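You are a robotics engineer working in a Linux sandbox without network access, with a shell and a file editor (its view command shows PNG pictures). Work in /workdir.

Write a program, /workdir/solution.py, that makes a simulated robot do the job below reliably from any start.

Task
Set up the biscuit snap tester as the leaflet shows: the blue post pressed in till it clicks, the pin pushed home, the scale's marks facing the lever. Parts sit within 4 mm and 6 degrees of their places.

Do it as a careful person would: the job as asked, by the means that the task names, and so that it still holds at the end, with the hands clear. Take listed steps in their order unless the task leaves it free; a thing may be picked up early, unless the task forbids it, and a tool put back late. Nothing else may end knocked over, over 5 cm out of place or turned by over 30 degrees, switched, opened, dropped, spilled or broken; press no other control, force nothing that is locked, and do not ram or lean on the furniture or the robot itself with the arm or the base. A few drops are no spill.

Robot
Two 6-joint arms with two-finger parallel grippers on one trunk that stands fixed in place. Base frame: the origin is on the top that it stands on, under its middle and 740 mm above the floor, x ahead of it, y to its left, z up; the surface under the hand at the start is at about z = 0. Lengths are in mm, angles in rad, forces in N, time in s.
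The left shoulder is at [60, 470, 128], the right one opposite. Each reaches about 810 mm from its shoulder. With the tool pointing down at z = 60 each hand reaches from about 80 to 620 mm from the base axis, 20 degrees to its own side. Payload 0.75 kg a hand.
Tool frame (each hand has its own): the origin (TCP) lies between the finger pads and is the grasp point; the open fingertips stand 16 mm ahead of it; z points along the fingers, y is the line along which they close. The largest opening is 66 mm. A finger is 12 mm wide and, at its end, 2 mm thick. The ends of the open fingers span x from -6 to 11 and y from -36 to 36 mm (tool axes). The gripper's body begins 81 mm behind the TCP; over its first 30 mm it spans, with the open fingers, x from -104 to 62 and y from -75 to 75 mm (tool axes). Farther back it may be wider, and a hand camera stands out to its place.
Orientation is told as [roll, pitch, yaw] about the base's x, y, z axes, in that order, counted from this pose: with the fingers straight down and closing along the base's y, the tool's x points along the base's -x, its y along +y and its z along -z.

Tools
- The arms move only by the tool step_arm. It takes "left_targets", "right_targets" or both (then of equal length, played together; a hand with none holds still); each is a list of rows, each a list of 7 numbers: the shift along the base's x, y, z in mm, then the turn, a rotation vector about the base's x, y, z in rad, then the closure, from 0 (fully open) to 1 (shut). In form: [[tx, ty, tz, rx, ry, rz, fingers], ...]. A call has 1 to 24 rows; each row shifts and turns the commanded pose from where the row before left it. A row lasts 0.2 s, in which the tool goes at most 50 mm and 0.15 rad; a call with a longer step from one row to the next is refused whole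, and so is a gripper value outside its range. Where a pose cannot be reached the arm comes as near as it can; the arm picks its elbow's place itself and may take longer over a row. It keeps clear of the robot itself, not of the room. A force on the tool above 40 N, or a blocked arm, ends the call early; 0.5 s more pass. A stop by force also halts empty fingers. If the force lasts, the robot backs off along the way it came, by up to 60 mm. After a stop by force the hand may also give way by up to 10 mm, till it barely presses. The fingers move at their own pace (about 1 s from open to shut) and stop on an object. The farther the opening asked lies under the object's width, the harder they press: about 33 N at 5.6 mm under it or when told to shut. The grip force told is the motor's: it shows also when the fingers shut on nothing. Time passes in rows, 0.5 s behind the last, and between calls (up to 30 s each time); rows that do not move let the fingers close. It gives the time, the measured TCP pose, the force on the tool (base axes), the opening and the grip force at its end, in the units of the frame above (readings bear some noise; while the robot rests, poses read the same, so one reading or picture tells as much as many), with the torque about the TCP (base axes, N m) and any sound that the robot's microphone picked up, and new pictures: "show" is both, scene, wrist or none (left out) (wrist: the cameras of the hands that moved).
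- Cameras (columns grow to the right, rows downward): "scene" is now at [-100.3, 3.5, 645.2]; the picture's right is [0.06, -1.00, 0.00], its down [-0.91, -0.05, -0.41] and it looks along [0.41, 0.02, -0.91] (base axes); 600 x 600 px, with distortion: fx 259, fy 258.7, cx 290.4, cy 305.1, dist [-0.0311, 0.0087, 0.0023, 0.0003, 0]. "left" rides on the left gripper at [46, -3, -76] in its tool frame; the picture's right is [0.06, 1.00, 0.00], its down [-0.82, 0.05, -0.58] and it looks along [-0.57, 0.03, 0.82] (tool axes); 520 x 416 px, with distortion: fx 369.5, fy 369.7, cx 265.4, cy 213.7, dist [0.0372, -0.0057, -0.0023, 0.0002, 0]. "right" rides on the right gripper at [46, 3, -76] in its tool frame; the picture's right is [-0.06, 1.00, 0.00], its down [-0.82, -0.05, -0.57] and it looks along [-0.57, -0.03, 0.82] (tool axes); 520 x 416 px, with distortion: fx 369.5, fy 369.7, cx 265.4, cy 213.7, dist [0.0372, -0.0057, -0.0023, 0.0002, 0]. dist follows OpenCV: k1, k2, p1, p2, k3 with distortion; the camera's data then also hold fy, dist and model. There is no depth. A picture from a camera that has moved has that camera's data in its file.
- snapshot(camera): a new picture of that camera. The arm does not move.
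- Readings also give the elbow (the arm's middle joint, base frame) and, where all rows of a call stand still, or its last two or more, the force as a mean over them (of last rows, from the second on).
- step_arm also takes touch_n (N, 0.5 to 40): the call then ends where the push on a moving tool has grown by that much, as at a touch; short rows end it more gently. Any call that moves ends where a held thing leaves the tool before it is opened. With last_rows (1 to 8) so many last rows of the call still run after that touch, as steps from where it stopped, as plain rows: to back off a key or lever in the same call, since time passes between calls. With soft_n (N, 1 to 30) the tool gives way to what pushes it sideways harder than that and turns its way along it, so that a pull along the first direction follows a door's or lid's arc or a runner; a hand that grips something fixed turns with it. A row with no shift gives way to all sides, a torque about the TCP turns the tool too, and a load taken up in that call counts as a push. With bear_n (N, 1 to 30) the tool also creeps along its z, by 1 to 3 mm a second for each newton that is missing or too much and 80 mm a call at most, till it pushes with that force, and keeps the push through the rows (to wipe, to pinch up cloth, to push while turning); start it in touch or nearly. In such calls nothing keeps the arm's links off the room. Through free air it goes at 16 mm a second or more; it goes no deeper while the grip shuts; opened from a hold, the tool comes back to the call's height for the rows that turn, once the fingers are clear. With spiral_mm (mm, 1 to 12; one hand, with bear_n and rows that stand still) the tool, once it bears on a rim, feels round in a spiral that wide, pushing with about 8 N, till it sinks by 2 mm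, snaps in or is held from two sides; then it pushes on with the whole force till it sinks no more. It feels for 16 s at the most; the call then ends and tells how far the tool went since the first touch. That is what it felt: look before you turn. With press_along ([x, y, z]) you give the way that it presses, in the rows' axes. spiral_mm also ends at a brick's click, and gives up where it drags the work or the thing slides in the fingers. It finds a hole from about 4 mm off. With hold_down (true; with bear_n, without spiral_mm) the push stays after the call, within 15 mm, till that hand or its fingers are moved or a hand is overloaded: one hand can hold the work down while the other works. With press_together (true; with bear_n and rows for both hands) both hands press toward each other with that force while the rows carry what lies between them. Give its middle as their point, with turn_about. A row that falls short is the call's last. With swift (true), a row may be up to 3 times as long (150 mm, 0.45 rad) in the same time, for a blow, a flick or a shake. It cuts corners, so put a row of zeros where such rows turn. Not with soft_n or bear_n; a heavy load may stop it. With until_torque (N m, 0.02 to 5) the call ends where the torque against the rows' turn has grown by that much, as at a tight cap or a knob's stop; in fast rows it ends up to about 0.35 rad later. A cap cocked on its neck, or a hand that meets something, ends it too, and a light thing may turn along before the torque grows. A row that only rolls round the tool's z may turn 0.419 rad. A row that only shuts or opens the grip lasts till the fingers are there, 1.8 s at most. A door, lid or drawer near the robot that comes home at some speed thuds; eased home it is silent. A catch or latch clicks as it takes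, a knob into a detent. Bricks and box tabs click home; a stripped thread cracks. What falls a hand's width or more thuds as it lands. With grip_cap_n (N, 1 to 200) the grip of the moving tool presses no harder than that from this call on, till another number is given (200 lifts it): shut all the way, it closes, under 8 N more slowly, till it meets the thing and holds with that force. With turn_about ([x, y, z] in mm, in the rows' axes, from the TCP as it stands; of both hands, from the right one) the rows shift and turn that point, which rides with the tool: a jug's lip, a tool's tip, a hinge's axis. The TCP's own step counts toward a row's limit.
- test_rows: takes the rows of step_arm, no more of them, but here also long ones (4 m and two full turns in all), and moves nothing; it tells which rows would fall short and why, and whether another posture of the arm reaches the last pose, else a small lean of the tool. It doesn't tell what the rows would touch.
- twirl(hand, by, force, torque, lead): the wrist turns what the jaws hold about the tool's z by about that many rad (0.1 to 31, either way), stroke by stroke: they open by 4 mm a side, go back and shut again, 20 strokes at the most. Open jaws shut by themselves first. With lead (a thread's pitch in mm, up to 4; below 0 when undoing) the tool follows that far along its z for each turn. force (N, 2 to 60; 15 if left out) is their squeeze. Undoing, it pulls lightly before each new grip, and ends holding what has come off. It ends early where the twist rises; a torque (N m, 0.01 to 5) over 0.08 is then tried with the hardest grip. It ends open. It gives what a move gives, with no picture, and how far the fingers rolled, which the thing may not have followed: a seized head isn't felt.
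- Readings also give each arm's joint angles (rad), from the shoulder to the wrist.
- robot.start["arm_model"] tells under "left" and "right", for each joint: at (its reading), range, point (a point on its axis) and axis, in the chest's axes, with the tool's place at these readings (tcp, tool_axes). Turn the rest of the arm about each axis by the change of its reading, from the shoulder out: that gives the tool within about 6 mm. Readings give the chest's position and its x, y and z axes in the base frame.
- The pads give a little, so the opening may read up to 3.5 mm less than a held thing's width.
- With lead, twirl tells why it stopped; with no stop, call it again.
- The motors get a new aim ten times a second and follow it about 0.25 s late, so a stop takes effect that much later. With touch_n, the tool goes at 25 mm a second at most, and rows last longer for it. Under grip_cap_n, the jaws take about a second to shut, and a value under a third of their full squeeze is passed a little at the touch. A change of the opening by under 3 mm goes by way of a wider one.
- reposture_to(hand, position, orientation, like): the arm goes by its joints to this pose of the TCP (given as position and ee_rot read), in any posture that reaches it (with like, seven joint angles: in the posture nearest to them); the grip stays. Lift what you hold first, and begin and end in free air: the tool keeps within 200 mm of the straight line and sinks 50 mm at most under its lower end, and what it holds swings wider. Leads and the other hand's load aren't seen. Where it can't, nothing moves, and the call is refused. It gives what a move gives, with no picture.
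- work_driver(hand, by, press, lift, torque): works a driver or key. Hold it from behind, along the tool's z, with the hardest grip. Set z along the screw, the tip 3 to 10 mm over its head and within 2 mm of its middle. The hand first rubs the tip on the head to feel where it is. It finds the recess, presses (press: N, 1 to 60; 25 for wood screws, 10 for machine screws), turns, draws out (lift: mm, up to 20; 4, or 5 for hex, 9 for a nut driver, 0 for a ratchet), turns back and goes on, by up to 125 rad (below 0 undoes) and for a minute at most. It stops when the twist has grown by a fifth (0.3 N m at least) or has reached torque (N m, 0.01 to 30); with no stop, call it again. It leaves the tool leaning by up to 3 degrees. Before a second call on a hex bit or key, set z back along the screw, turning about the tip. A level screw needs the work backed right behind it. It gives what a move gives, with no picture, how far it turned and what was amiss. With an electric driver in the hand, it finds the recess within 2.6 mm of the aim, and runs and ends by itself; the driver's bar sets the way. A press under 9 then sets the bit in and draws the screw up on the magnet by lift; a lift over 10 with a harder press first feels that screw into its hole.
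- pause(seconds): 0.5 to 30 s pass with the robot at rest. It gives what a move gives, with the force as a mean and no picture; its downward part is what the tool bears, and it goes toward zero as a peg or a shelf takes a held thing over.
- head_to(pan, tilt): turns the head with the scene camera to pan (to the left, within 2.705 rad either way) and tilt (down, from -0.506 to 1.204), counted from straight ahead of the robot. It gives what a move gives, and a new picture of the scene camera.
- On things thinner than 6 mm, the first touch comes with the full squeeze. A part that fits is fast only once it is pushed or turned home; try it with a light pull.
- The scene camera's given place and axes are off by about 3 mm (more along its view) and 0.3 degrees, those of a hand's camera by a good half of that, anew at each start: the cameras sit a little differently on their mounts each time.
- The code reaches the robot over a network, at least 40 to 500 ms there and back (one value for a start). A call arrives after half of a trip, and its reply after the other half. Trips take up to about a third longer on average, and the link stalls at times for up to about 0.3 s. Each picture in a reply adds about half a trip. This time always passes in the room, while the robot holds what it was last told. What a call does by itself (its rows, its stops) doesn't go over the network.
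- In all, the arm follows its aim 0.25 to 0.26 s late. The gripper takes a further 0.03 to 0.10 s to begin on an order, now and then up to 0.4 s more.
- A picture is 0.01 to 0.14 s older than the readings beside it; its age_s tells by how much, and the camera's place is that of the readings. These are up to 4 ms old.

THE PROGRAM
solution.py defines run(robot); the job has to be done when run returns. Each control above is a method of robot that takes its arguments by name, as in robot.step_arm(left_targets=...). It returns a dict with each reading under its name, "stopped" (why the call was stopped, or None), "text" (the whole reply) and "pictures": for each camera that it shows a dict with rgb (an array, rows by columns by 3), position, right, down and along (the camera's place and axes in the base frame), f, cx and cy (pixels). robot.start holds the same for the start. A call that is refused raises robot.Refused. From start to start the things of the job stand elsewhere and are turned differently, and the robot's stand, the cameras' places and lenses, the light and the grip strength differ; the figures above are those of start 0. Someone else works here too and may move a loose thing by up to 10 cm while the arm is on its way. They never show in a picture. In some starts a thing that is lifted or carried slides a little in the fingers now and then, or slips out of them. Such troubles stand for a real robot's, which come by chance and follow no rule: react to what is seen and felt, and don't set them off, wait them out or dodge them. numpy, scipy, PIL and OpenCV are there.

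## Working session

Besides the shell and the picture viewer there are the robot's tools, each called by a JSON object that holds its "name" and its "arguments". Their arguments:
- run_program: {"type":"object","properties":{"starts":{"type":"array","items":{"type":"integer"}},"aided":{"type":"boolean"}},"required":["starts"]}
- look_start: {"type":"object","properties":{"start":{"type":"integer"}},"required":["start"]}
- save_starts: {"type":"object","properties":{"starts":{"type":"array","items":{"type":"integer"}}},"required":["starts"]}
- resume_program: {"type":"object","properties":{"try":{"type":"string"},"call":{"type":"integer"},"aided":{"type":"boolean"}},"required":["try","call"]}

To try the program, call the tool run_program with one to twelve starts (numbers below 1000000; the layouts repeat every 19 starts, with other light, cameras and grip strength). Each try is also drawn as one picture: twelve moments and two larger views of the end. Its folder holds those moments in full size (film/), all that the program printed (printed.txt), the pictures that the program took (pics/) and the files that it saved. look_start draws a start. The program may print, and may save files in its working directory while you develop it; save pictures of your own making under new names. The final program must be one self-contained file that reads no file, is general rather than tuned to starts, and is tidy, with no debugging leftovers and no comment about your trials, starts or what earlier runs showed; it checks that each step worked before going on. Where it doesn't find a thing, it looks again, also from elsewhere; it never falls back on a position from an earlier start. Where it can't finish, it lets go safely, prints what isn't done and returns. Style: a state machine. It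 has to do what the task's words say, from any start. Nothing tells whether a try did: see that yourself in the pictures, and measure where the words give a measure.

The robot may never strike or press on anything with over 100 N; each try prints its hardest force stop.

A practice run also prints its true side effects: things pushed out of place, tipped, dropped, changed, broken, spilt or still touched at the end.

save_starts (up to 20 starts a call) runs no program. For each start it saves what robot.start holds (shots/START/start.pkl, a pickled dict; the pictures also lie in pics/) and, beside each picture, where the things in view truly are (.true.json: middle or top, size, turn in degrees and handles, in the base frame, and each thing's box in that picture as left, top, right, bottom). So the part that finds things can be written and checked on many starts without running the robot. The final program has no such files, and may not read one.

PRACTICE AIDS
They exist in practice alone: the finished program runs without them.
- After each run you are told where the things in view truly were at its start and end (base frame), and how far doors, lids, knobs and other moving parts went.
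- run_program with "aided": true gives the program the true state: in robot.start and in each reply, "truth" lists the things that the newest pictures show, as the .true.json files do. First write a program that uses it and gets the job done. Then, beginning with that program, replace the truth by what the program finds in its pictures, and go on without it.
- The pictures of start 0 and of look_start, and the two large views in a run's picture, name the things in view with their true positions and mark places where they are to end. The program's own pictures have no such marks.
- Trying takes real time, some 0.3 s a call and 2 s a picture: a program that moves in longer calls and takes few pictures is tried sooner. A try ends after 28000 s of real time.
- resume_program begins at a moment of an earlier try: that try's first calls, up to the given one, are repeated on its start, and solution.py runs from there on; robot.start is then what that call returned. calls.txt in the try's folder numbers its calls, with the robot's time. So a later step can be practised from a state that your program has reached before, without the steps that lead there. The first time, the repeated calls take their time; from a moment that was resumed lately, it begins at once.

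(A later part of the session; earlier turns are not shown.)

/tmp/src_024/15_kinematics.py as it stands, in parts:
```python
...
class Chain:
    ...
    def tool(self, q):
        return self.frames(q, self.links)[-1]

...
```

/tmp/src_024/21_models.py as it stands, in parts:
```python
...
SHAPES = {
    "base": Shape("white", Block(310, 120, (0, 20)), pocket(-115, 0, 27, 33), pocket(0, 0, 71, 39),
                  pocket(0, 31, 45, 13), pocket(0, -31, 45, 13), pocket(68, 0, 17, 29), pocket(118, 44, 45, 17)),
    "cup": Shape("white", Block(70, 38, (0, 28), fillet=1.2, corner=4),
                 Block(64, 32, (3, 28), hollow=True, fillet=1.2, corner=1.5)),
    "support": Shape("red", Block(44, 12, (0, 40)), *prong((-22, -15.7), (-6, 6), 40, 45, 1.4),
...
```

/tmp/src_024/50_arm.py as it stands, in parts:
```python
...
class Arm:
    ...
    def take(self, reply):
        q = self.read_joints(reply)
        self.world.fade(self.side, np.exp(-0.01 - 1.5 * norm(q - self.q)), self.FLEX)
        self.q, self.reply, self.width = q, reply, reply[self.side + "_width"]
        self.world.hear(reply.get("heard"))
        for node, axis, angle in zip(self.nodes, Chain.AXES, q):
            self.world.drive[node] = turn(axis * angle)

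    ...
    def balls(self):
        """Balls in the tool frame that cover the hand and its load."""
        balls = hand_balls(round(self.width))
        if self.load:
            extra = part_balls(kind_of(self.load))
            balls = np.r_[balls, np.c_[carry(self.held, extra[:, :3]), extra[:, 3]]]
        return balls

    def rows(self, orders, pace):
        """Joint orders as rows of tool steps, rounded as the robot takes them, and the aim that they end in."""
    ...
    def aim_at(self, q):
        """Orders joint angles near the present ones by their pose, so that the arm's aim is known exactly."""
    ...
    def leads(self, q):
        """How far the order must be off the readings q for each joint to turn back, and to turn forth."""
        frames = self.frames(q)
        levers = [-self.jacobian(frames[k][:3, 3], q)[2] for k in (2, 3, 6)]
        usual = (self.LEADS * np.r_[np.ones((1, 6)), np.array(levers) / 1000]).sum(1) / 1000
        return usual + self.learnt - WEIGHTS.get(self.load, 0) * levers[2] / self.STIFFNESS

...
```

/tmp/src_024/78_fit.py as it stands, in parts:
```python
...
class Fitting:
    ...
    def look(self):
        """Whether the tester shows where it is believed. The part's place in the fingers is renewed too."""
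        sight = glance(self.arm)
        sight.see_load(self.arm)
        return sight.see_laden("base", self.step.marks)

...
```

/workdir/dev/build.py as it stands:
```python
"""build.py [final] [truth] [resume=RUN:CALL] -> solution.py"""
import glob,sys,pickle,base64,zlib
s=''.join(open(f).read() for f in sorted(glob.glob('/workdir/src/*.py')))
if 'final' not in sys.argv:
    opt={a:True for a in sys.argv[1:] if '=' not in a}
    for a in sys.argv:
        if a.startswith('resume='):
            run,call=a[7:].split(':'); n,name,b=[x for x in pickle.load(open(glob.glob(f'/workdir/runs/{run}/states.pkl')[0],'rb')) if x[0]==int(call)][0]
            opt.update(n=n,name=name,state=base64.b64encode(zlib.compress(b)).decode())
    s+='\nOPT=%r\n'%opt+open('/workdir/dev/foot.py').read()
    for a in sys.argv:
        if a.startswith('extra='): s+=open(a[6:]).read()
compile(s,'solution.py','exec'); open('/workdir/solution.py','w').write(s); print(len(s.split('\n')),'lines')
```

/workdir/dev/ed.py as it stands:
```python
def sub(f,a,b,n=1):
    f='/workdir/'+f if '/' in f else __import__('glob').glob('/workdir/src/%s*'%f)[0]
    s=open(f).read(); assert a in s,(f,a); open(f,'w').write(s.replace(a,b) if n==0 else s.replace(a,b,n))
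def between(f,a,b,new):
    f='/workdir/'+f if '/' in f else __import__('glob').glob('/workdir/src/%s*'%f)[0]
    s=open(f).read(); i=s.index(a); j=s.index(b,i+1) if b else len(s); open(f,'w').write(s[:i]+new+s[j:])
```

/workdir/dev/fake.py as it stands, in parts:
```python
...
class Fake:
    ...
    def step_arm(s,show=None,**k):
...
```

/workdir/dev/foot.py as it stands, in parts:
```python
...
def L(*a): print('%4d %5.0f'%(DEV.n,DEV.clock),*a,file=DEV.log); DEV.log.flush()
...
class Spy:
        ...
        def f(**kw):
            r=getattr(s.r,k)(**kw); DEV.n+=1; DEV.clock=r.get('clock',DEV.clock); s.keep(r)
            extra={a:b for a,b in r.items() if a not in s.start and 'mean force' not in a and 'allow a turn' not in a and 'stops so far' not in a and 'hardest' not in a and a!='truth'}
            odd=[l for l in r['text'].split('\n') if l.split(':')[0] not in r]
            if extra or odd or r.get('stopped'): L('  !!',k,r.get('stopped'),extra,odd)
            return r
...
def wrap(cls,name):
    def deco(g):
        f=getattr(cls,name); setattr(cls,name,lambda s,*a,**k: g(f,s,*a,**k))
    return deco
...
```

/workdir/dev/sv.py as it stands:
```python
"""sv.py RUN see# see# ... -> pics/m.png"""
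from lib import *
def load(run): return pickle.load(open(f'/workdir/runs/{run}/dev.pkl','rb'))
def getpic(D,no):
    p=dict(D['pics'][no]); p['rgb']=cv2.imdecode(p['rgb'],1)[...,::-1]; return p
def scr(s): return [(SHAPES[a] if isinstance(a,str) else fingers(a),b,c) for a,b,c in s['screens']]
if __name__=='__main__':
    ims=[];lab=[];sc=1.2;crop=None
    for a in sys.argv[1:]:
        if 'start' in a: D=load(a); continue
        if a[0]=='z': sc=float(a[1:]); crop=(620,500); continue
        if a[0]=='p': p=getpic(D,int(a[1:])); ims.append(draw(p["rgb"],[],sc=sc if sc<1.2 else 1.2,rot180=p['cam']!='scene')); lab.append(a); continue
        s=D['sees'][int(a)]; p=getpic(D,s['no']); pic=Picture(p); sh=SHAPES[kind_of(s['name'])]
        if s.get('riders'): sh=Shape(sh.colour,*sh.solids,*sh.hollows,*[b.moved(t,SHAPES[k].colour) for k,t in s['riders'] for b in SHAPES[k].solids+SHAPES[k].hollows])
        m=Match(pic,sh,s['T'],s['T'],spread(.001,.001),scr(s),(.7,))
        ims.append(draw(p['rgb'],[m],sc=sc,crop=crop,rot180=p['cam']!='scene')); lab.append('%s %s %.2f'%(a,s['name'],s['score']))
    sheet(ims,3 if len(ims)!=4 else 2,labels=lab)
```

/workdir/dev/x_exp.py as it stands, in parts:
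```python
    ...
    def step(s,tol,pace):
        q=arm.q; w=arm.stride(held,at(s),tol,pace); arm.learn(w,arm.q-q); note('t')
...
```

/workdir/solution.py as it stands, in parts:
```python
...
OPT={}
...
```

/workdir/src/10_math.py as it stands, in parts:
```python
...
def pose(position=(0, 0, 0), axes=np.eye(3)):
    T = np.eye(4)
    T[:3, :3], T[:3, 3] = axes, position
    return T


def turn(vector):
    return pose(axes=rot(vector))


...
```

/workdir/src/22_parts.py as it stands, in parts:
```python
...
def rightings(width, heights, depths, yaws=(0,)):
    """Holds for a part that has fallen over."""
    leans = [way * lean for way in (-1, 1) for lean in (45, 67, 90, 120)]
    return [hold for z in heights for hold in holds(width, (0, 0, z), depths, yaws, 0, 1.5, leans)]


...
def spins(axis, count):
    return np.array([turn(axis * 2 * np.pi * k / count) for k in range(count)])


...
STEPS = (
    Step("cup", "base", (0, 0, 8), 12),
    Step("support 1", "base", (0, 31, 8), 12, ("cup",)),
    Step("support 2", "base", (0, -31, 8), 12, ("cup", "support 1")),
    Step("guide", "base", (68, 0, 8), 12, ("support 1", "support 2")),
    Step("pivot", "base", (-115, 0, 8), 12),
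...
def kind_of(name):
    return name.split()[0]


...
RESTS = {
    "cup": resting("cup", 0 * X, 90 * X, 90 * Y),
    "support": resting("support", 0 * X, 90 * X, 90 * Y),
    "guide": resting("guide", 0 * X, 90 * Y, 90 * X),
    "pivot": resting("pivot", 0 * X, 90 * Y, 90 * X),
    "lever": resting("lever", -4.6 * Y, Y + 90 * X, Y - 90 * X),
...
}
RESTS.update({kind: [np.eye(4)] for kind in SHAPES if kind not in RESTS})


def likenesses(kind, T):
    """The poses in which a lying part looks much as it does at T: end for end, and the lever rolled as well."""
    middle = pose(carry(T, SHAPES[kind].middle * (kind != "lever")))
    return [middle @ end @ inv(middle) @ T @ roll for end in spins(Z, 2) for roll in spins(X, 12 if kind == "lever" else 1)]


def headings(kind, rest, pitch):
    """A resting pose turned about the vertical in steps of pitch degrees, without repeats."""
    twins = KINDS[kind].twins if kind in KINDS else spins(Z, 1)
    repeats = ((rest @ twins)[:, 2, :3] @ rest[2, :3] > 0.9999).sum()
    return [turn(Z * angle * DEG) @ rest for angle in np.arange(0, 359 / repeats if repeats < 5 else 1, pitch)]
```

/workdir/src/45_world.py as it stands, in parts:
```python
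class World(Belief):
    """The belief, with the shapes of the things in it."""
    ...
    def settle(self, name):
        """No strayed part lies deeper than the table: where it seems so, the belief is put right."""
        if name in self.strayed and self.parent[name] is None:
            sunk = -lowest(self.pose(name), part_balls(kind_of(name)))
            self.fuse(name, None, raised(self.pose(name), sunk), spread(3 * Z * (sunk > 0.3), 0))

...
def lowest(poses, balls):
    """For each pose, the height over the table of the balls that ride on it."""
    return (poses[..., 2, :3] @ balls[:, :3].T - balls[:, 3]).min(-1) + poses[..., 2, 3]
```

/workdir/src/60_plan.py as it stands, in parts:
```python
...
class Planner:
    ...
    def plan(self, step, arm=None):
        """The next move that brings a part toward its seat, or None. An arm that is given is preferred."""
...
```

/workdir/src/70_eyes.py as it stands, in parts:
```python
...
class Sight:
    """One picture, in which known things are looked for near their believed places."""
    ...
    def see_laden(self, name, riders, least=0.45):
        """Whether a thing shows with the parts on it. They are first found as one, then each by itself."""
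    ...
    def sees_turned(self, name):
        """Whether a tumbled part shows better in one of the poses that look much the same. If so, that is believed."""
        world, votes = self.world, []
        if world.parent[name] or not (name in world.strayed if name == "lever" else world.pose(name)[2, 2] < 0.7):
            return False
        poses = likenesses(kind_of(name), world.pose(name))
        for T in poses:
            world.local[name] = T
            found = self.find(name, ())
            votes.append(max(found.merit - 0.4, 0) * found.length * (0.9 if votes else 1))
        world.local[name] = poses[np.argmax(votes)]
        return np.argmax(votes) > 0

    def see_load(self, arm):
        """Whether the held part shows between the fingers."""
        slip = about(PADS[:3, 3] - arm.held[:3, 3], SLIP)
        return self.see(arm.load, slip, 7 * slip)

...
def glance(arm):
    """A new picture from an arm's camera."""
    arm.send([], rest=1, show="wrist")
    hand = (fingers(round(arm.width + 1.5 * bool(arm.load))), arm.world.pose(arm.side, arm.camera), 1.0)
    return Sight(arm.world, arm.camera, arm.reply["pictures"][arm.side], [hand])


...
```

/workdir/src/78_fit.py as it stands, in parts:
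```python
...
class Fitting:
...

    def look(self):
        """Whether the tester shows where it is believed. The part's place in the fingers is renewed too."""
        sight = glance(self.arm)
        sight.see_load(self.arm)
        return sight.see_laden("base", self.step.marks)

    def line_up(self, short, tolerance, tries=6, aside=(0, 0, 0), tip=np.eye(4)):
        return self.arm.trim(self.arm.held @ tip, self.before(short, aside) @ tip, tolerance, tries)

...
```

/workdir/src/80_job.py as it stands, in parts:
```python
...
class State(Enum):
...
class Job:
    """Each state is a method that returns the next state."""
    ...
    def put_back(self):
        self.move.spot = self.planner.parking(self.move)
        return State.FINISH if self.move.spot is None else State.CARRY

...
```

View /workdir/pics/m.png

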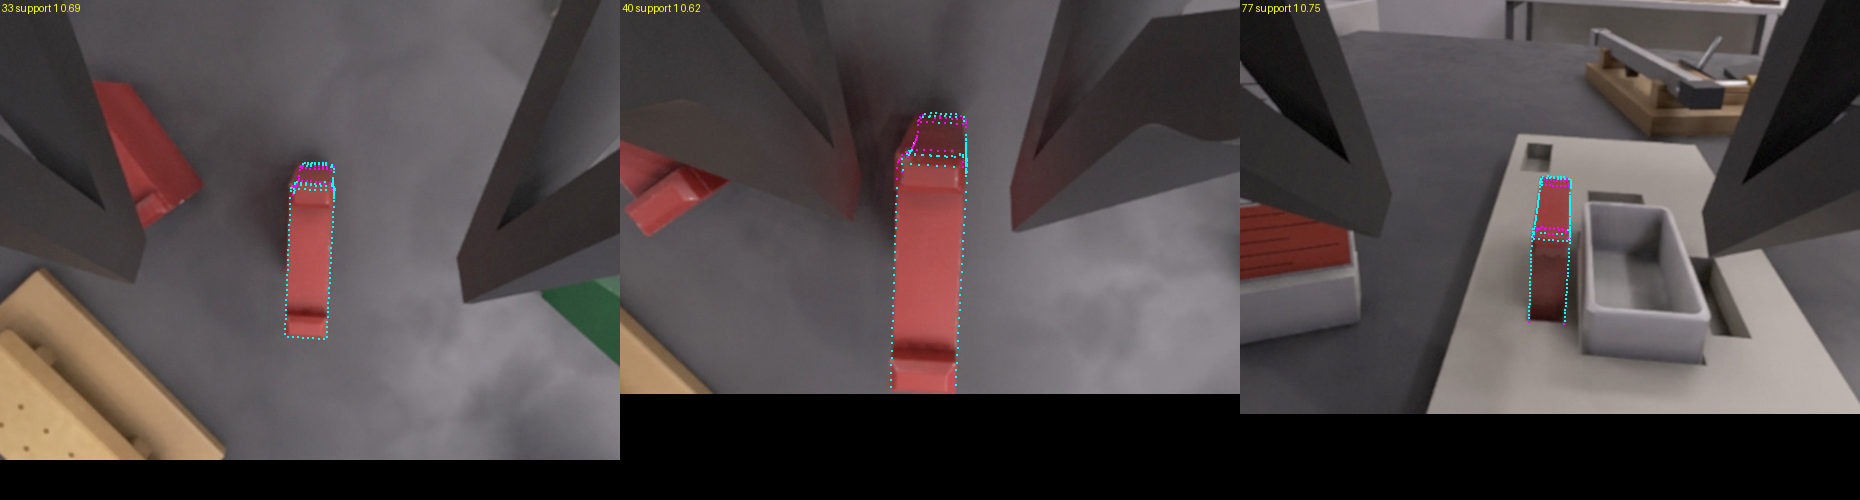

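```bash
cd /workdir && cat > /tmp/e6.py <<'E'
import sys; sys.path.insert(0,'/workdir/dev')
from ed import *
between('22','def likenesses','def headings','')
sub('22','''not in RESTS})
''','''not in RESTS})
LIKENESSES = {  # turns about a part's middle that leave it looking much the same
    "cup": spins(X, 2), "support": spins(Y, 4), "guide": spins(X, 2), "pivot": spins(X, 2),
    "scale": [np.eye(4)] + [turn(np.pi * rest[2, :3]) for rest in RESTS["scale"][1:]],
    "lever": [pose(6 * Z) @ end @ roll @ pose(-6 * Z) for end in spins(Z, 2) for roll in spins(X, 12)],
}
''')
sub('22','(45, 67, 90, 120)','(45, 67, 90, 130)')
between('70','        world, votes = self.world, []','        for T in poses','''        world, kind, votes = self.world, kind_of(name), []
        if kind not in LIKENESSES or world.parent[name] or (name not in world.strayed and world.pose(name)[2, 2] > 0.7):
            return False
        middle = SHAPES[kind].middle
        poses = world.pose(name) @ pose(middle) @ LIKENESSES[kind] @ pose(-middle)
''')
between('78','    def look(self)','    def line_up','''    def look(self):
        """Whether the part shows in the fingers, and the tester where it is believed."""
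        sight = glance(self.arm)
        return all([sight.see_load(self.arm), sight.see_laden("base", self.step.marks)])

''')
E
python3 /tmp/e6.py
cd dev; ./rq '024*' support cup guide pivot scale | grep "TURN\|False"; export OMP_NUM_THREADS=1 OPENBLAS_NUM_THREADS=1; python3 se.py '021*' | cut -c1-200; cd ..; python3 dev/build.py truth; time python3 dev/fake.py 7 | tail -3
```

```text
76 p20 cup T .90 (was .91) 1.5s TURNED 180 .85  z19 up[-. -1. 0]
79 p95 scale False .41 (was .60) 3.7s
81 p23 cup False .37 (was .49) 1.9s
82 p18 sup 1 False .00 (was .00) .0s
86 p10 cup False .55 (was .70) .5s
89 p17 sup 1 T .80 (was .81) .7s TURNED 90 .79  z-0 UP low -.4
48 8s bas90 lea70 hol87 res85 cup89 sca88 piv84 gui81 sup87 sup86 lar81 med84 sma84 carrier NONE56
49 6s bas95 lea71 hol88 res84 cup88 sca82 piv88 gui86(3mm -6 0) sup88 sup87 lar87 med85 sma81 car88
50 13s bas87 lea79 hol65 res87 cup88 sca92 piv90 gui76(3mm -11 0) sup85 sup81 lar78 med77 sma78 carrier NONE47
53 6s bas87 lea75 hol85 res89 cup86 sca78 piv83 gui86 sup81 sup85 lar84 med77 sma78 car85
54 6s bas95 lea82 hol83 res91 cup90 sca94 piv81 gui89 sup84 sup86 lar78 med76 sma78 carrier NONE58
55 11s bas86 lea77(19mm -0 0) hol88 res89 cup81(15mm 0 0) sca86 piv85 gui85 sup86 sup83 lar78 med81 sma78 car83
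56 5s bas89 lea74 hol84 res88 cup86 sca74 piv82 gui79 sup82 sup77 lar77 med77 sma86 car82
62 10s bas93 lea76 hol79 res81 cup88 sca89 piv85 gui83 sup86 sup90 lar80 med84 sma69 car70
64 7s bas93 lea82 hol79 res84 cup85 sca75 piv73(1mm 89 -0) gui77(3mm 90 -0) sup86 sup88 lar89 med79 sma73 car77
68 6s bas90 lea78(18mm -1 0) hol82 res86 cup87 sca80 piv87 gui83 sup82 sup78 lar81 med75 sma74 car75
69 13s bas83 lea80 hol60 res85 cup86 sca92 piv91 gui77(1mm -9 0) sup84 sup79 lar76 med75 sma78 carrier NONE51
73 7s bas93 lea70 hol87 res91 cup90 sca94 piv80 gui86 sup86 sup83 lar80 med81 sma76 carrier NONE56
2367 lines
The tester is set up.
calls 478 pics 95 sim 880.1000000000449 cpu 26 real 26
real	0m26.117s
user	0m25.474s
sys	0m0.632s
```

```bash
cd /workdir && grep -h -m1 "search.*holder" runs/021_start50/log.txt runs/021_start69/log.txt; cat > dev/x_drop.py <<'E'

# forced drops, to practise recovery: every part once, in the first rows of its first carry
class DR: todo=None; now=False; rng=None; nofit=False; out=[]
@wrap(Job,'carry')
def _(f,s):
    if DR.todo is None:
        DR.rng=np.random.default_rng(int(abs(np.asarray(s.robot.start['pictures']['scene']['rgb']).sum()))%100000+OPT.get('seed',0))
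        DR.todo=list(globals().get('DROPS',[x.part for x in STEPS]))
    DR.now=s.part in DR.todo and s.step is s.goal and (s.move.spot is None or s.tries<2)
    if DR.now: DR.todo.remove(s.part); s.tries=1
    try: r=f(s)
    finally: DR.now=False
    if r is State.FIT and (DR.nofit or globals().get('NOFIT')):
        L('  NOFIT ok',s.part); s.done.append(s.part); s.world.clicked=True
        return s.put_back()
    return r
@wrap(Job,'finish')
def _(f,s):
    p=s.goal.part
    if p not in s.done and not s.arm.load and p not in('lever','pin','carrier','large','medium','small') or (p=='pin' and p not in s.done and not s.arm.load):
        L('  GIVEUP',p); print('gave up',p); DR.nofit|=p not in('cup','scale')
        s.done.append(p); s.world.missing.discard(p); s.scale_read|=p=='scale'; s.world.clicked|=p=='pivot'
        for st in STEPS: st.marks=tuple(m for m in st.marks if m!=p and (not DR.nofit or s.world.parent[m]=='base'))
        return State.CHOOSE
    return f(s)
Job.MOST_UPSETS=60
@wrap(Arm,'send')
def _(f,s,orders,pace=1.0,rest=2,**o):
    if not DR.now: return f(s,orders,pace,rest,**o)
    DR.now=False; rows,_=s.rows(orders,pace); k=int(DR.rng.integers(0,11)); key=s.side+'_targets'; c=max(1-(s.width+10)/66,0)
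    rows+=[[0.]*7]*16
    s.take(s.robot.step_arm(**{key:[r[:6]+[1.] for r in rows[:k]]+[r[:6]+[c] for r in rows[k:k+2]]+[[0.]*6+[c]]*2+[[0.,0,25,0,0,0,c]]*2}))
    L('  DROP',s.load,'row',k,'of',len(rows)-16,'at',s.world.pose(s.load)[:3,3],'low %.0f'%(lowest(s.pose,s.balls())-50))
    s.take(s.robot.step_arm(**{key:[[0.]*6+[1.]]*3})); s.order,s.aim,s.aim_known=s.q,s.chain.tool(s.q),False; s.aim_at(s.q+s.leads(s.q).mean(0))
    raise Stopped
E
python3 dev/build.py extra=dev/x_drop.py; rm -rf runs/*/pics; df -h . | tail -1
```

```text
   5    10    search p3 holder True 0.63 [ 270.1 -351.9   -0. ] up 1.00 7.5s
   5    10    search p3 holder True 0.57 [ 271.8 -354.4   -0. ] up 1.00 10.4s
2402 lines
/dev/vda        252G  3.7G   78G   5% /
```

{"name": "run_program", "arguments": {"starts": [95,96,97,98,99,100,101,102,103,106,107,110], "aided": true}}

```text
start 95: the program ran to its end; ended at 1291 s after 465 calls; force stops 0; side effects: none; picture: runs/025_start95/film.png
truly, at the start (base frame, mm): tester base middle [142.0, 114.0, 10.0], turned -90.0 degrees; guide post middle [254.0, 361.0, 43.0], turned -101.0 degrees; biscuit support middle [394.0, 80.0, 23.0], turned 74.0 degrees; biscuit support middle [20.0, 326.0, 23.0], turned -27.0 degrees; crumb cup middle [319.0, 475.0, 14.0], turned -33.0 degrees; scale plate middle [357.0, 176.0, 50.0], turned -26.0 degrees; finger biscuit middle [448.0, 392.0, 19.0], turned -118.0 degrees; lever arm middle [362.0, -353.0, 37.0], turned -91.0 degrees; pivot pin middle [297.0, -284.0, 34.0], turned -91.0 degrees; weight carrier middle [585.0, -231.0, 30.0], turned -54.0 degrees; large weight middle [294.0, 31.0, 6.0], turned 49.0 degrees; medium weight middle [250.0, -148.0, 6.0], turned 94.0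 degrees; small weight middle [314.0, -88.0, 5.0], turned 36.0 degrees; pivot post middle [409.0, 307.0, 44.0], turned -92.0 degrees; biscuit rest middle [448.0, 392.0, 7.0], turned -118.0 degrees; leaflet middle [603.0, 78.0, 133.0], turned -93.0 degrees
truly, at the end (base frame, mm): tester base middle [142.0, 114.0, 10.0], turned -90.0 degrees; guide post middle [141.0, 47.0, 51.0], turned 90.0 degrees; biscuit support middle [173.0, 114.0, 31.0], turned 90.0 degrees; biscuit support middle [111.0, 114.0, 31.0], turned -90.0 degrees; crumb cup middle [142.0, 114.0, 22.0], turned -90.0 degrees; scale plate middle [357.0, 176.0, 50.0], turned -26.0 degrees; finger biscuit middle [430.0, 338.0, 6.0], turned -107.0 degrees; lever arm middle [329.0, -352.0, 33.0], turned -91.0 degrees; pivot pin middle [287.0, -283.0, 34.0], turned -93.0 degrees; weight carrier middle [585.0, -231.0, 30.0], turned -54.0 degrees; large weight middle [294.0, 31.0, 6.0], turned 49.0 degrees; medium weight middle [250.0, -148.0, 6.0], turned 94.0 degrees; small weight middle [314.0, -88.0, 5.0], turned 36.0 degrees; pivot post middle [143.0, 229.0, 52.0], turned -90.0 degrees; lever holder middle [327.0, -349.0, 20.0], turned -91.0 degrees; biscuit rest middle [448.0, 392.0, 7.0], turned -118.0 degrees
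gave up biscuit
Not done: lever, pin, scale, carrier, large, medium, small
calls 465 pics 102 sim 1291.0 cpu 517 real 2808

start 96: the program ran to its end; ended at 2178 s after 888 calls; force stops 0; side effects: none; picture: runs/025_start96/film.png
truly, at the start (base frame, mm): tester base middle [294.0, 111.0, 10.0], turned -144.0 degrees; guide post middle [373.0, 427.0, 43.0], turned -85.0 degrees; biscuit support middle [212.0, 560.0, 23.0], turned -114.0 degrees; biscuit support middle [609.0, 464.0, 23.0], turned -92.0 degrees; crumb cup middle [216.0, 351.0, 14.0], turned 144.0 degrees; scale plate middle [461.0, 482.0, 50.0], turned -108.0 degrees; finger biscuit middle [366.0, 543.0, 19.0], turned -85.0 degrees; lever arm middle [441.0, -241.0, 37.0], turned -83.0 degrees; pivot pin middle [368.0, -181.0, 34.0], turned -83.0 degrees; weight carrier middle [341.0, -416.0, 30.0], turned -168.0 degrees; large weight middle [221.0, -99.0, 6.0], turned -57.0 degrees; medium weight middle [114.0, -120.0, 6.0], turned -8.0 degrees; small weight middle [126.0, -317.0, 5.0], turned -62.0 degrees; pivot post middle [404.0, 287.0, 44.0], turned 0.0 degrees; leaflet middle [604.0, 112.0, 133.0], turned -90.0 degrees; lever holder middle [406.0, -242.0, 20.0], turned -83.0 degrees
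truly, at the end (base frame, mm): tester base middle [294.0, 111.0, 10.0], turned -144.0 degrees; guide post middle [239.0, 71.0, 51.0], turned 36.0 degrees; biscuit support middle [275.0, 136.0, 31.0], turned 36.0 degrees; biscuit support middle [312.0, 86.0, 31.0], turned -144.0 degrees; crumb cup middle [293.0, 111.0, 22.0], turned 36.0 degrees; scale plate middle [225.0, 6.0, 58.0], turned -144.0 degrees; finger biscuit middle [292.0, 112.0, 53.0], turned -144.0 degrees; lever arm middle [303.0, 117.0, 74.0], turned -144.0 degrees; pivot pin middle [383.0, 183.0, 81.0], turned -144.0 degrees; weight carrier middle [198.0, 40.0, 105.0], turned -92.0 degrees; large weight middle [197.0, 40.0, 97.0], turned -108.0 degrees; medium weight middle [198.0, 41.0, 109.0], turned 61.0 degrees; small weight middle [170.0, -195.0, 14.0], turned -104.0 degrees; pivot post middle [386.0, 179.0, 52.0], turned -143.0 degrees; biscuit rest middle [366.0, 543.0, 7.0], turned -85.0 degrees; lever holder middle [406.0, -241.0, 20.0], turned -83.0 degrees
Not done: small
calls 888 pics 179 sim 2177.5 cpu 602 real 3766

start 97: the program ran to its end; ended at 1854 s after 800 calls; force stops 0; side effects: none; picture: runs/025_start97/film.png
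truly, at the start (base frame, mm): tester base middle [225.0, -64.0, 10.0], turned -97.0 degrees; guide post middle [297.0, 243.0, 43.0], turned -63.0 degrees; biscuit support middle [356.0, 68.0, 23.0], turned 83.0 degrees; biscuit support middle [425.0, 457.0, 23.0], turned 5.0 degrees; crumb cup middle [141.0, 298.0, 14.0], turned 89.0 degrees; scale plate middle [193.0, 159.0, 50.0], turned -179.0 degrees; finger biscuit middle [341.0, 374.0, 19.0], turned -77.0 degrees; lever arm middle [369.0, -376.0, 37.0], turned -77.0 degrees; pivot pin middle [289.0, -324.0, 34.0], turned -77.0 degrees; weight carrier middle [403.0, -13.0, 30.0], turned -30.0 degrees; large weight middle [176.0, -349.0, 6.0], turned 82.0 degrees; medium weight middle [514.0, -325.0, 6.0], turned 16.0 degrees; small weight middle [575.0, -246.0, 5.0], turned 171.0 degrees; pivot post middle [275.0, 181.0, 44.0], turned -10.0 degrees; biscuit rest middle [341.0, 374.0, 7.0], turned -77.0 degrees; leaflet middle [574.0, 119.0, 133.0], turned -85.0 degrees
truly, at the end (base frame, mm): tester base middle [225.0, -64.0, 10.0], turned -97.0 degrees; guide post middle [217.0, -131.0, 51.0], turned -97.0 degrees; biscuit support middle [256.0, -67.0, 31.0], turned -97.0 degrees; biscuit support middle [194.0, -60.0, 30.0], turned 83.0 degrees; crumb cup middle [226.0, -64.0, 22.0], turned -96.0 degrees; scale plate middle [255.0, -186.0, 58.0], turned -96.0 degrees; finger biscuit middle [224.0, -63.0, 53.0], turned 83.0 degrees; lever arm middle [226.0, -52.0, 74.0], turned -97.0 degrees; pivot pin middle [234.0, 51.0, 81.0], turned -98.0 degrees; weight carrier middle [210.0, -182.0, 105.0], turned 32.0 degrees; large weight middle [210.0, -182.0, 97.0], turned -45.0 degrees; medium weight middle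 [210.0, -182.0, 109.0], turned 19.0 degrees; small weight middle [210.0, -182.0, 120.0], turned 144.0 degrees; pivot post middle [239.0, 51.0, 52.0], turned 83.0 degrees; lever holder middle [334.0, -381.0, 20.0], turned -77.0 degrees; biscuit rest middle [341.0, 374.0, 7.0], turned -77.0 degrees
The tester is set up.
calls 800 pics 145 sim 1853.8 cpu 445 real 3095

start 98: the program ran to its end; ended at 1756 s after 727 calls; force stops 0; side effects: none; picture: runs/025_start98/film.png
truly, at the start (base frame, mm): tester base middle [205.0, 48.0, 10.0], turned 109.0 degrees; guide post middle [219.0, 288.0, 43.0], turned -127.0 degrees; biscuit support middle [369.0, 2.0, 23.0], turned 70.0 degrees; biscuit support middle [57.0, 263.0, 23.0], turned -65.0 degrees; crumb cup middle [325.0, 561.0, 14.0], turned -153.0 degrees; scale plate middle [250.0, 557.0, 50.0], turned 62.0 degrees; finger biscuit middle [260.0, 445.0, 19.0], turned -99.0 degrees; lever arm middle [354.0, -315.0, 37.0], turned -92.0 degrees; pivot pin middle [291.0, -244.0, 34.0], turned -92.0 degrees; weight carrier middle [111.0, -326.0, 30.0], turned 136.0 degrees; large weight middle [452.0, -261.0, 6.0], turned 29.0 degrees; medium weight middle [152.0, -163.0, 6.0], turned 134.0 degrees; small weight middle [209.0, -153.0, 5.0], turned -6.0 degrees; pivot post middle [360.0, 323.0, 44.0], turned -17.0 degrees; leaflet middle [523.0, 12.0, 133.0], turned -82.0 degrees; lever holder middle [320.0, -310.0, 20.0], turned -92.0 degrees
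truly, at the end (base frame, mm): tester base middle [205.0, 48.0, 10.0], turned 109.0 degrees; guide post middle [184.0, 113.0, 51.0], turned 109.0 degrees; biscuit support middle [176.0, 39.0, 31.0], turned -72.0 degrees; biscuit support middle [235.0, 58.0, 31.0], turned -71.0 degrees; crumb cup middle [206.0, 48.0, 22.0], turned 108.0 degrees; scale plate middle [126.0, 147.0, 58.0], turned 109.0 degrees; finger biscuit middle [206.0, 49.0, 53.0], turned 109.0 degrees; lever arm middle [209.0, 37.0, 74.0], turned 109.0 degrees; pivot pin middle [247.0, -59.0, 80.0], turned 109.0 degrees; weight carrier middle [168.0, 160.0, 106.0], turned 18.0 degrees; large weight middle [330.0, -234.0, 45.0], turned 48.0 degrees; medium weight middle [152.0, -163.0, 6.0], turned 134.0 degrees; small weight middle [209.0, -153.0, 5.0], turned -6.0 degrees; pivot post middle [242.0, -61.0, 52.0], turned -71.0 degrees; biscuit rest middle [260.0, 445.0, 7.0], turned -99.0 degrees; lever holder middle [320.0, -310.0, 20.0], turned -92.0 degrees
Not done: large, medium, small
calls 727 pics 167 sim 1755.8 cpu 300 real 2757

start 99: the program ran to its end; ended at 1702 s after 725 calls; force stops 0; side effects: none; picture: runs/025_start99/film.png
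truly, at the start (base frame, mm): tester base middle [323.0, 7.0, 10.0], turned -103.0 degrees; guide post middle [329.0, 262.0, 43.0], turned -127.0 degrees; biscuit support middle [415.0, 285.0, 23.0], turned 172.0 degrees; biscuit support middle [77.0, 269.0, 23.0], turned -139.0 degrees; crumb cup middle [197.0, 318.0, 14.0], turned -134.0 degrees; scale plate middle [341.0, 321.0, 50.0], turned -139.0 degrees; finger biscuit middle [327.0, 451.0, 19.0], turned -77.0 degrees; lever arm middle [465.0, -352.0, 37.0], turned -115.0 degrees; pivot pin middle [434.0, -262.0, 34.0], turned -115.0 degrees; weight carrier middle [139.0, -253.0, 30.0], turned -10.0 degrees; large weight middle [166.0, -98.0, 6.0], turned -151.0 degrees; medium weight middle [215.0, -218.0, 6.0], turned -132.0 degrees; small weight middle [80.0, -93.0, 5.0], turned 60.0 degrees; pivot post middle [478.0, 326.0, 44.0], turned 81.0 degrees; leaflet middle [550.0, 21.0, 133.0], turned -95.0 degrees; biscuit rest middle [327.0, 451.0, 7.0], turned -77.0 degrees
truly, at the end (base frame, mm): tester base middle [323.0, 7.0, 10.0], turned -103.0 degrees; guide post middle [102.0, -180.0, 43.0], turned -60.0 degrees; biscuit support middle [391.0, 176.0, 6.0], turned -94.0 degrees; biscuit support middle [206.0, 31.0, 23.0], turned 60.0 degrees; crumb cup middle [322.0, 7.0, 22.0], turned 77.0 degrees; scale plate middle [347.0, -247.0, 50.0], turned 80.0 degrees; finger biscuit middle [206.0, 136.0, 6.0], turned -40.0 degrees; lever arm middle [278.0, -355.0, 15.0], turned 80.0 degrees; pivot pin middle [452.0, -198.0, 7.0], turned 65.0 degrees; weight carrier middle [205.0, -319.0, 30.0], turned 32.0 degrees; large weight middle [136.0, -248.0, 6.0], turned -73.0 degrees; medium weight middle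 [172.0, -143.0, 6.0], turned 139.0 degrees; small weight middle [206.0, -214.0, 5.0], turned 43.0 degrees; pivot post middle [310.0, 243.0, 44.0], turned 60.0 degrees; biscuit rest middle [326.0, 455.0, 7.0], turned -82.0 degrees; lever holder middle [435.0, -334.0, 20.0], turned -115.0 degrees
gave up support 1
gave up pin
The tester is set up.
calls 725 pics 156 sim 1701.8 cpu 483 real 3116

start 100: the program ran to its end; ended at 1332 s after 548 calls; force stops 0; side effects: none; picture: runs/025_start100/film.png
truly, at the start (base frame, mm): tester base middle [256.0, -76.0, 10.0], turned 86.0 degrees; guide post middle [285.0, 291.0, 43.0], turned -73.0 degrees; biscuit support middle [262.0, 146.0, 23.0], turned 31.0 degrees; biscuit support middle [560.0, 203.0, 23.0], turned 16.0 degrees; crumb cup middle [419.0, 139.0, 14.0], turned -44.0 degrees; scale plate middle [592.0, 264.0, 50.0], turned 19.0 degrees; finger biscuit middle [309.0, 390.0, 19.0], turned -93.0 degrees; lever arm middle [347.0, -451.0, 37.0], turned -94.0 degrees; pivot pin middle [286.0, -379.0, 34.0], turned -94.0 degrees; weight carrier middle [232.0, -555.0, 28.0], turned -141.0 degrees; large weight middle [375.0, -183.0, 6.0], turned -87.0 degrees; medium weight middle [194.0, -465.0, 6.0], turned 175.0 degrees; small weight middle [403.0, -13.0, 5.0], turned 118.0 degrees; pivot post middle [236.0, 209.0, 44.0], turned 12.0 degrees; leaflet middle [602.0, -68.0, 133.0], turned -90.0 degrees; biscuit rest middle [309.0, 390.0, 7.0], turned -93.0 degrees
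truly, at the end (base frame, mm): tester base middle [256.0, -76.0, 10.0], turned 86.0 degrees; guide post middle [279.0, -9.0, 50.0], turned 88.0 degrees; biscuit support middle [287.0, -78.0, 31.0], turned 86.0 degrees; biscuit support middle [226.0, -75.0, 31.0], turned 87.0 degrees; crumb cup middle [313.0, -2.0, 34.0], turned -92.0 degrees; scale plate middle [592.0, 264.0, 50.0], turned 19.0 degrees; finger biscuit middle [257.0, -76.0, 54.0], turned -95.0 degrees; lever arm middle [347.0, -451.0, 37.0], turned -94.0 degrees; pivot pin middle [286.0, -379.0, 34.0], turned -94.0 degrees; weight carrier middle [232.0, -555.0, 28.0], turned -141.0 degrees; large weight middle [375.0, -183.0, 6.0], turned -87.0 degrees; medium weight middle [194.0, -465.0, 6.0], turned 175.0 degrees; small weight middle [403.0, -13.0, 5.0], turned 118.0 degrees; pivot post middle [103.0, -175.0, 44.0], turned 20.0 degrees; lever holder middle [313.0, -446.0, 20.0], turned -94.0 degrees; biscuit rest middle [309.0, 390.0, 7.0], turned -93.0 degrees
gave up cup
gave up guide
Not done: lever, pin, scale, carrier, large, medium, small
calls 548 pics 145 sim 1331.5 cpu 298 real 2313

start 101: the program ran to its end; ended at 1675 s after 723 calls; force stops 0; side effects: none; picture: runs/025_start101/film.png
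truly, at the start (base frame, mm): tester base middle [362.0, 66.0, 10.0], turned -79.0 degrees; guide post middle [275.0, 409.0, 43.0], turned -62.0 degrees; biscuit support middle [148.0, 228.0, 23.0], turned 7.0 degrees; biscuit support middle [223.0, 194.0, 23.0], turned -145.0 degrees; crumb cup middle [92.0, 298.0, 14.0], turned -139.0 degrees; scale plate middle [357.0, 334.0, 50.0], turned -14.0 degrees; finger biscuit middle [476.0, 376.0, 19.0], turned -70.0 degrees; lever arm middle [416.0, -254.0, 37.0], turned -87.0 degrees; pivot pin middle [347.0, -189.0, 34.0], turned -87.0 degrees; weight carrier middle [305.0, -332.0, 28.0], turned 141.0 degrees; large weight middle [165.0, 84.0, 6.0], turned -50.0 degrees; medium weight middle [174.0, -219.0, 6.0], turned 34.0 degrees; small weight middle [150.0, -361.0, 5.0], turned 12.0 degrees; pivot post middle [435.0, 292.0, 44.0], turned -34.0 degrees; lever holder middle [381.0, -253.0, 20.0], turned -87.0 degrees; leaflet middle [605.0, 60.0, 133.0], turned -92.0 degrees
truly, at the end (base frame, mm): tester base middle [362.0, 66.0, 10.0], turned -79.0 degrees; guide post middle [375.0, -1.0, 51.0], turned -78.0 degrees; biscuit support middle [331.0, 60.0, 31.0], turned 102.0 degrees; crumb cup middle [362.0, 66.0, 22.0], turned -79.0 degrees; scale plate middle [429.0, -41.0, 58.0], turned -79.0 degrees; finger biscuit middle [361.0, 66.0, 54.0], turned -79.0 degrees; lever arm middle [360.0, 77.0, 74.0], turned -79.0 degrees; pivot pin middle [334.0, 177.0, 80.0], turned -79.0 degrees; weight carrier middle [233.0, -335.0, 17.0], turned 59.0 degrees; large weight middle [165.0, 84.0, 6.0], turned -50.0 degrees; medium weight middle [174.0, -219.0, 6.0], turned 34.0 degrees; small weight middle [150.0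, -361.0, 5.0], turned 12.0 degrees; pivot post middle [339.0, 179.0, 52.0], turned -79.0 degrees; biscuit rest middle [476.0, 376.0, 7.0], turned -70.0 degrees; lever holder middle [360.0, -255.0, 20.0], turned -88.0 degrees
Not done: carrier, large, medium, small
calls 723 pics 150 sim 1675.1 cpu 480 real 3119

start 102: the program ran to its end; ended at 2452 s after 989 calls; force stops 0; side effects: none; picture: runs/025_start102/film.png
truly, at the start (base frame, mm): tester base middle [287.0, 62.0, 10.0], turned 87.0 degrees; guide post middle [139.0, 182.0, 8.0], turned -124.0 degrees; biscuit support middle [392.0, 282.0, 23.0], turned -85.0 degrees; biscuit support middle [82.0, 247.0, 23.0], turned 161.0 degrees; crumb cup middle [331.0, 421.0, 14.0], turned -15.0 degrees; scale plate middle [429.0, 350.0, 50.0], turned -130.0 degrees; finger biscuit middle [266.0, 339.0, 19.0], turned -91.0 degrees; lever arm middle [309.0, -415.0, 37.0], turned -96.0 degrees; pivot pin middle [252.0, -340.0, 34.0], turned -96.0 degrees; weight carrier middle [76.0, -177.0, 30.0], turned -19.0 degrees; large weight middle [106.0, -329.0, 6.0], turned -160.0 degrees; medium weight middle [332.0, -207.0, 6.0], turned 144.0 degrees; small weight middle [403.0, -144.0, 5.0], turned 35.0 degrees; pivot post middle [210.0, 213.0, 13.0], turned 51.0 degrees; leaflet middle [552.0, -83.0, 133.0], turned -86.0 degrees; biscuit rest middle [266.0, 339.0, 7.0], turned -91.0 degrees
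truly, at the end (base frame, mm): tester base middle [287.0, 62.0, 10.0], turned 87.0 degrees; guide post middle [290.0, 130.0, 51.0], turned 87.0 degrees; biscuit support middle [256.0, 64.0, 31.0], turned -94.0 degrees; biscuit support middle [317.0, 60.0, 31.0], turned 87.0 degrees; crumb cup middle [286.0, 62.0, 22.0], turned 87.0 degrees; scale plate middle [358.0, 401.0, 22.0], turned 83.0 degrees; finger biscuit middle [286.0, 61.0, 53.0], turned 87.0 degrees; lever arm middle [285.0, 49.0, 74.0], turned 87.0 degrees; pivot pin middle [285.0, -54.0, 81.0], turned 87.0 degrees; weight carrier middle [291.0, 179.0, 105.0], turned -159.0 degrees; large weight middle [291.0, 178.0, 97.0], turned -118.0 degrees; medium weight middle [292.0, 179.0, 109.0], turned -19.0 degrees; small weight middle [291.0, 179.0, 120.0], turned -143.0 degrees; pivot post middle [280.0, -53.0, 52.0], turned -93.0 degrees; lever holder middle [276.0, -408.0, 20.0], turned -96.0 degrees; biscuit rest middle [266.0, 339.0, 7.0], turned -91.0 degrees
gave up scale
The tester is set up.
calls 989 pics 217 sim 2452.3 cpu 773 real 4233

start 103: the program ran to its end; ended at 2144 s after 887 calls; force stops 0; side effects: none; picture: runs/025_start103/film.png
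truly, at the start (base frame, mm): tester base middle [234.0, 11.0, 10.0], turned 148.0 degrees; guide post middle [418.0, 279.0, 43.0], turned -104.0 degrees; biscuit support middle [370.0, 188.0, 23.0], turned 121.0 degrees; biscuit support middle [297.0, 213.0, 23.0], turned 151.0 degrees; crumb cup middle [63.0, 254.0, 14.0], turned -137.0 degrees; scale plate middle [339.0, 290.0, 50.0], turned 34.0 degrees; finger biscuit middle [376.0, 422.0, 19.0], turned -61.0 degrees; lever arm middle [488.0, -350.0, 37.0], turned -74.0 degrees; pivot pin middle [406.0, -302.0, 34.0], turned -74.0 degrees; weight carrier middle [241.0, -402.0, 30.0], turned -5.0 degrees; large weight middle [245.0, -199.0, 6.0], turned 79.0 degrees; medium weight middle [292.0, -299.0, 6.0], turned -12.0 degrees; small weight middle [443.0, -129.0, 5.0], turned -4.0 degrees; pivot post middle [239.0, 326.0, 44.0], turned 40.0 degrees; leaflet middle [600.0, 50.0, 133.0], turned -90.0 degrees; lever holder middle [453.0, -356.0, 20.0], turned -74.0 degrees
truly, at the end (base frame, mm): tester base middle [234.0, 11.0, 10.0], turned 148.0 degrees; guide post middle [176.0, 46.0, 51.0], turned 149.0 degrees; biscuit support middle [218.0, -16.0, 31.0], turned -31.0 degrees; biscuit support middle [251.0, 37.0, 31.0], turned -31.0 degrees; crumb cup middle [234.0, 11.0, 22.0], turned -32.0 degrees; scale plate middle [110.0, 35.0, 58.0], turned 148.0 degrees; finger biscuit middle [235.0, 11.0, 53.0], turned -31.0 degrees; lever arm middle [243.0, 4.0, 74.0], turned 149.0 degrees; pivot pin middle [335.0, -45.0, 81.0], turned 147.0 degrees; weight carrier middle [132.0, 72.0, 105.0], turned -10.0 degrees; large weight middle [132.0, 71.0, 97.0], turned 164.0 degrees; medium weight middle [116.0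, -173.0, 19.0], turned -88.0 degrees; small weight middle [443.0, -129.0, 5.0], turned -4.0 degrees; pivot post middle [332.0, -50.0, 52.0], turned -32.0 degrees; biscuit rest middle [376.0, 422.0, 7.0], turned -61.0 degrees; lever holder middle [452.0, -356.0, 20.0], turned -74.0 degrees
Not done: medium, small
calls 887 pics 191 sim 2143.6 cpu 547 real 3600

start 106: the program ran to its end; ended at 2058 s after 830 calls; force stops 0; side effects: none; picture: runs/025_start106/film.png
truly, at the start (base frame, mm): tester base middle [250.0, -30.0, 10.0], turned 180.0 degrees; guide post middle [337.0, 297.0, 43.0], turned -121.0 degrees; biscuit support middle [91.0, 97.0, 23.0], turned 3.0 degrees; biscuit support middle [525.0, 444.0, 23.0], turned 149.0 degrees; crumb cup middle [391.0, 467.0, 14.0], turned 12.0 degrees; scale plate middle [203.0, 300.0, 50.0], turned -80.0 degrees; finger biscuit middle [248.0, 424.0, 19.0], turned -91.0 degrees; lever arm middle [456.0, -324.0, 37.0], turned -92.0 degrees; pivot pin middle [393.0, -253.0, 34.0], turned -92.0 degrees; weight carrier middle [227.0, -228.0, 30.0], turned -8.0 degrees; large weight middle [51.0, -148.0, 6.0], turned 110.0 degrees; medium weight middle [325.0, -175.0, 6.0], turned 150.0 degrees; small weight middle [247.0, 116.0, 5.0], turned -126.0 degrees; pivot post middle [328.0, 196.0, 44.0], turned 11.0 degrees; biscuit rest middle [248.0, 424.0, 7.0], turned -91.0 degrees; leaflet middle [587.0, 90.0, 133.0], turned -98.0 degrees
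truly, at the end (base frame, mm): tester base middle [250.0, -31.0, 10.0], turned 179.0 degrees; guide post middle [182.0, -31.0, 51.0], turned 180.0 degrees; biscuit support middle [250.0, 0.0, 31.0], turned 179.0 degrees; biscuit support middle [250.0, -62.0, 30.0], turned 180.0 degrees; crumb cup middle [250.0, -31.0, 22.0], turned 0.0 degrees; scale plate middle [132.0, -74.0, 58.0], turned 180.0 degrees; finger biscuit middle [251.0, -32.0, 53.0], turned -1.0 degrees; lever arm middle [262.0, -32.0, 74.0], turned 180.0 degrees; pivot pin middle [365.0, -27.0, 81.0], turned 0.0 degrees; weight carrier middle [132.0, -32.0, 105.0], turned -16.0 degrees; large weight middle [132.0, -33.0, 97.0], turned 91.0 degrees; medium weight middle [131.0, -33.0, 109.0], turned 39.0 degrees; small weight middle [132.0, -32.0, 120.0], turned 133.0 degrees; pivot post middle [365.0, -32.0, 52.0], turned 179.0 degrees; biscuit rest middle [248.0, 424.0, 7.0], turned -91.0 degrees; lever holder middle [421.0, -319.0, 20.0], turned -92.0 degrees
The tester is set up.
calls 830 pics 150 sim 2057.7 cpu 406 real 3246

start 107: the program ran to its end; ended at 1802 s after 782 calls; force stops 0; side effects: none; picture: runs/025_start107/film.png
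truly, at the start (base frame, mm): tester base middle [178.0, -11.0, 10.0], turned 93.0 degrees; guide post middle [375.0, 320.0, 43.0], turned -112.0 degrees; biscuit support middle [348.0, 261.0, 23.0], turned 119.0 degrees; biscuit support middle [206.0, 249.0, 23.0], turned -8.0 degrees; crumb cup middle [99.0, 304.0, 14.0], turned -173.0 degrees; scale plate middle [400.0, 500.0, 50.0], turned 123.0 degrees; finger biscuit middle [351.0, 386.0, 19.0], turned -89.0 degrees; lever arm middle [306.0, -353.0, 37.0], turned -80.0 degrees; pivot pin middle [230.0, -296.0, 34.0], turned -80.0 degrees; weight carrier middle [196.0, -385.0, 28.0], turned 51.0 degrees; large weight middle [319.0, 2.0, 6.0], turned 145.0 degrees; medium weight middle [292.0, -127.0, 6.0], turned -101.0 degrees; small weight middle [353.0, -121.0, 5.0], turned -136.0 degrees; pivot post middle [215.0, 331.0, 44.0], turned 45.0 degrees; leaflet middle [570.0, -42.0, 133.0], turned -87.0 degrees; biscuit rest middle [351.0, 386.0, 7.0], turned -89.0 degrees
truly, at the end (base frame, mm): tester base middle [178.0, -11.0, 10.0], turned 93.0 degrees; guide post middle [175.0, 57.0, 51.0], turned 92.0 degrees; biscuit support middle [147.0, -13.0, 31.0], turned -88.0 degrees; biscuit support middle [209.0, -10.0, 31.0], turned 92.0 degrees; crumb cup middle [178.0, -11.0, 22.0], turned -87.0 degrees; scale plate middle [129.0, 105.0, 58.0], turned 93.0 degrees; finger biscuit middle [177.0, -12.0, 53.0], turned 92.0 degrees; lever arm middle [179.0, -24.0, 74.0], turned 93.0 degrees; pivot pin middle [189.0, -126.0, 81.0], turned 93.0 degrees; weight carrier middle [173.0, 106.0, 105.0], turned -149.0 degrees; large weight middle [173.0, 105.0, 97.0], turned -114.0 degrees; medium weight middle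 [172.0, 105.0, 109.0], turned 139.0 degrees; small weight middle [173.0, 105.0, 120.0], turned 72.0 degrees; pivot post middle [183.0, -126.0, 52.0], turned -87.0 degrees; biscuit rest middle [351.0, 386.0, 7.0], turned -89.0 degrees; lever holder middle [270.0, -356.0, 20.0], turned -80.0 degrees
The tester is set up.
calls 782 pics 152 sim 1802.3 cpu 435 real 3026

start 110: the program ran to its end; ended at 2354 s after 910 calls; force stops 0; side effects: none; picture: runs/025_start110/film.png
truly, at the start (base frame, mm): tester base middle [285.0, -48.0, 10.0], turned -91.0 degrees; guide post middle [323.0, 221.0, 43.0], turned -125.0 degrees; biscuit support middle [224.0, 172.0, 23.0], turned -124.0 degrees; biscuit support middle [208.0, 388.0, 23.0], turned 76.0 degrees; crumb cup middle [431.0, 212.0, 14.0], turned 58.0 degrees; scale plate middle [485.0, 363.0, 50.0], turned -148.0 degrees; finger biscuit middle [307.0, 357.0, 19.0], turned -100.0 degrees; lever arm middle [446.0, -383.0, 37.0], turned -99.0 degrees; pivot pin middle [392.0, -304.0, 34.0], turned -99.0 degrees; weight carrier middle [200.0, -466.0, 30.0], turned -44.0 degrees; large weight middle [129.0, -91.0, 6.0], turned 82.0 degrees; medium weight middle [404.0, -24.0, 6.0], turned -86.0 degrees; small weight middle [169.0, -194.0, 5.0], turned -143.0 degrees; pivot post middle [199.0, 453.0, 44.0], turned 9.0 degrees; biscuit rest middle [307.0, 357.0, 7.0], turned -100.0 degrees; leaflet middle [597.0, -15.0, 133.0], turned -91.0 degrees
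truly, at the end (base frame, mm): tester base middle [285.0, -48.0, 10.0], turned -91.0 degrees; guide post middle [284.0, -116.0, 51.0], turned -91.0 degrees; biscuit support middle [255.0, -47.0, 31.0], turned -91.0 degrees; crumb cup middle [286.0, -48.0, 22.0], turned 89.0 degrees; scale plate middle [328.0, -166.0, 58.0], turned -91.0 degrees; finger biscuit middle [285.0, -47.0, 53.0], turned -91.0 degrees; lever arm middle [285.0, -36.0, 74.0], turned -91.0 degrees; pivot pin middle [282.0, 67.0, 81.0], turned 89.0 degrees; weight carrier middle [283.0, -166.0, 105.0], turned -129.0 degrees; large weight middle [282.0, -167.0, 97.0], turned -89.0 degrees; medium weight middle [283.0, -167.0, 109.0], turned -92.0 degrees; small weight middle [145.0, -200.0, 14.0], turned -20.0 degrees; pivot post middle [288.0, 67.0, 52.0], turned 89.0 degrees; biscuit rest middle [307.0, 357.0, 7.0], turned -100.0 degrees; lever holder middle [392.0, -371.0, 20.0], turned -100.0 degrees
Not done: small
calls 910 pics 178 sim 2353.7 cpu 496 real 3658
```

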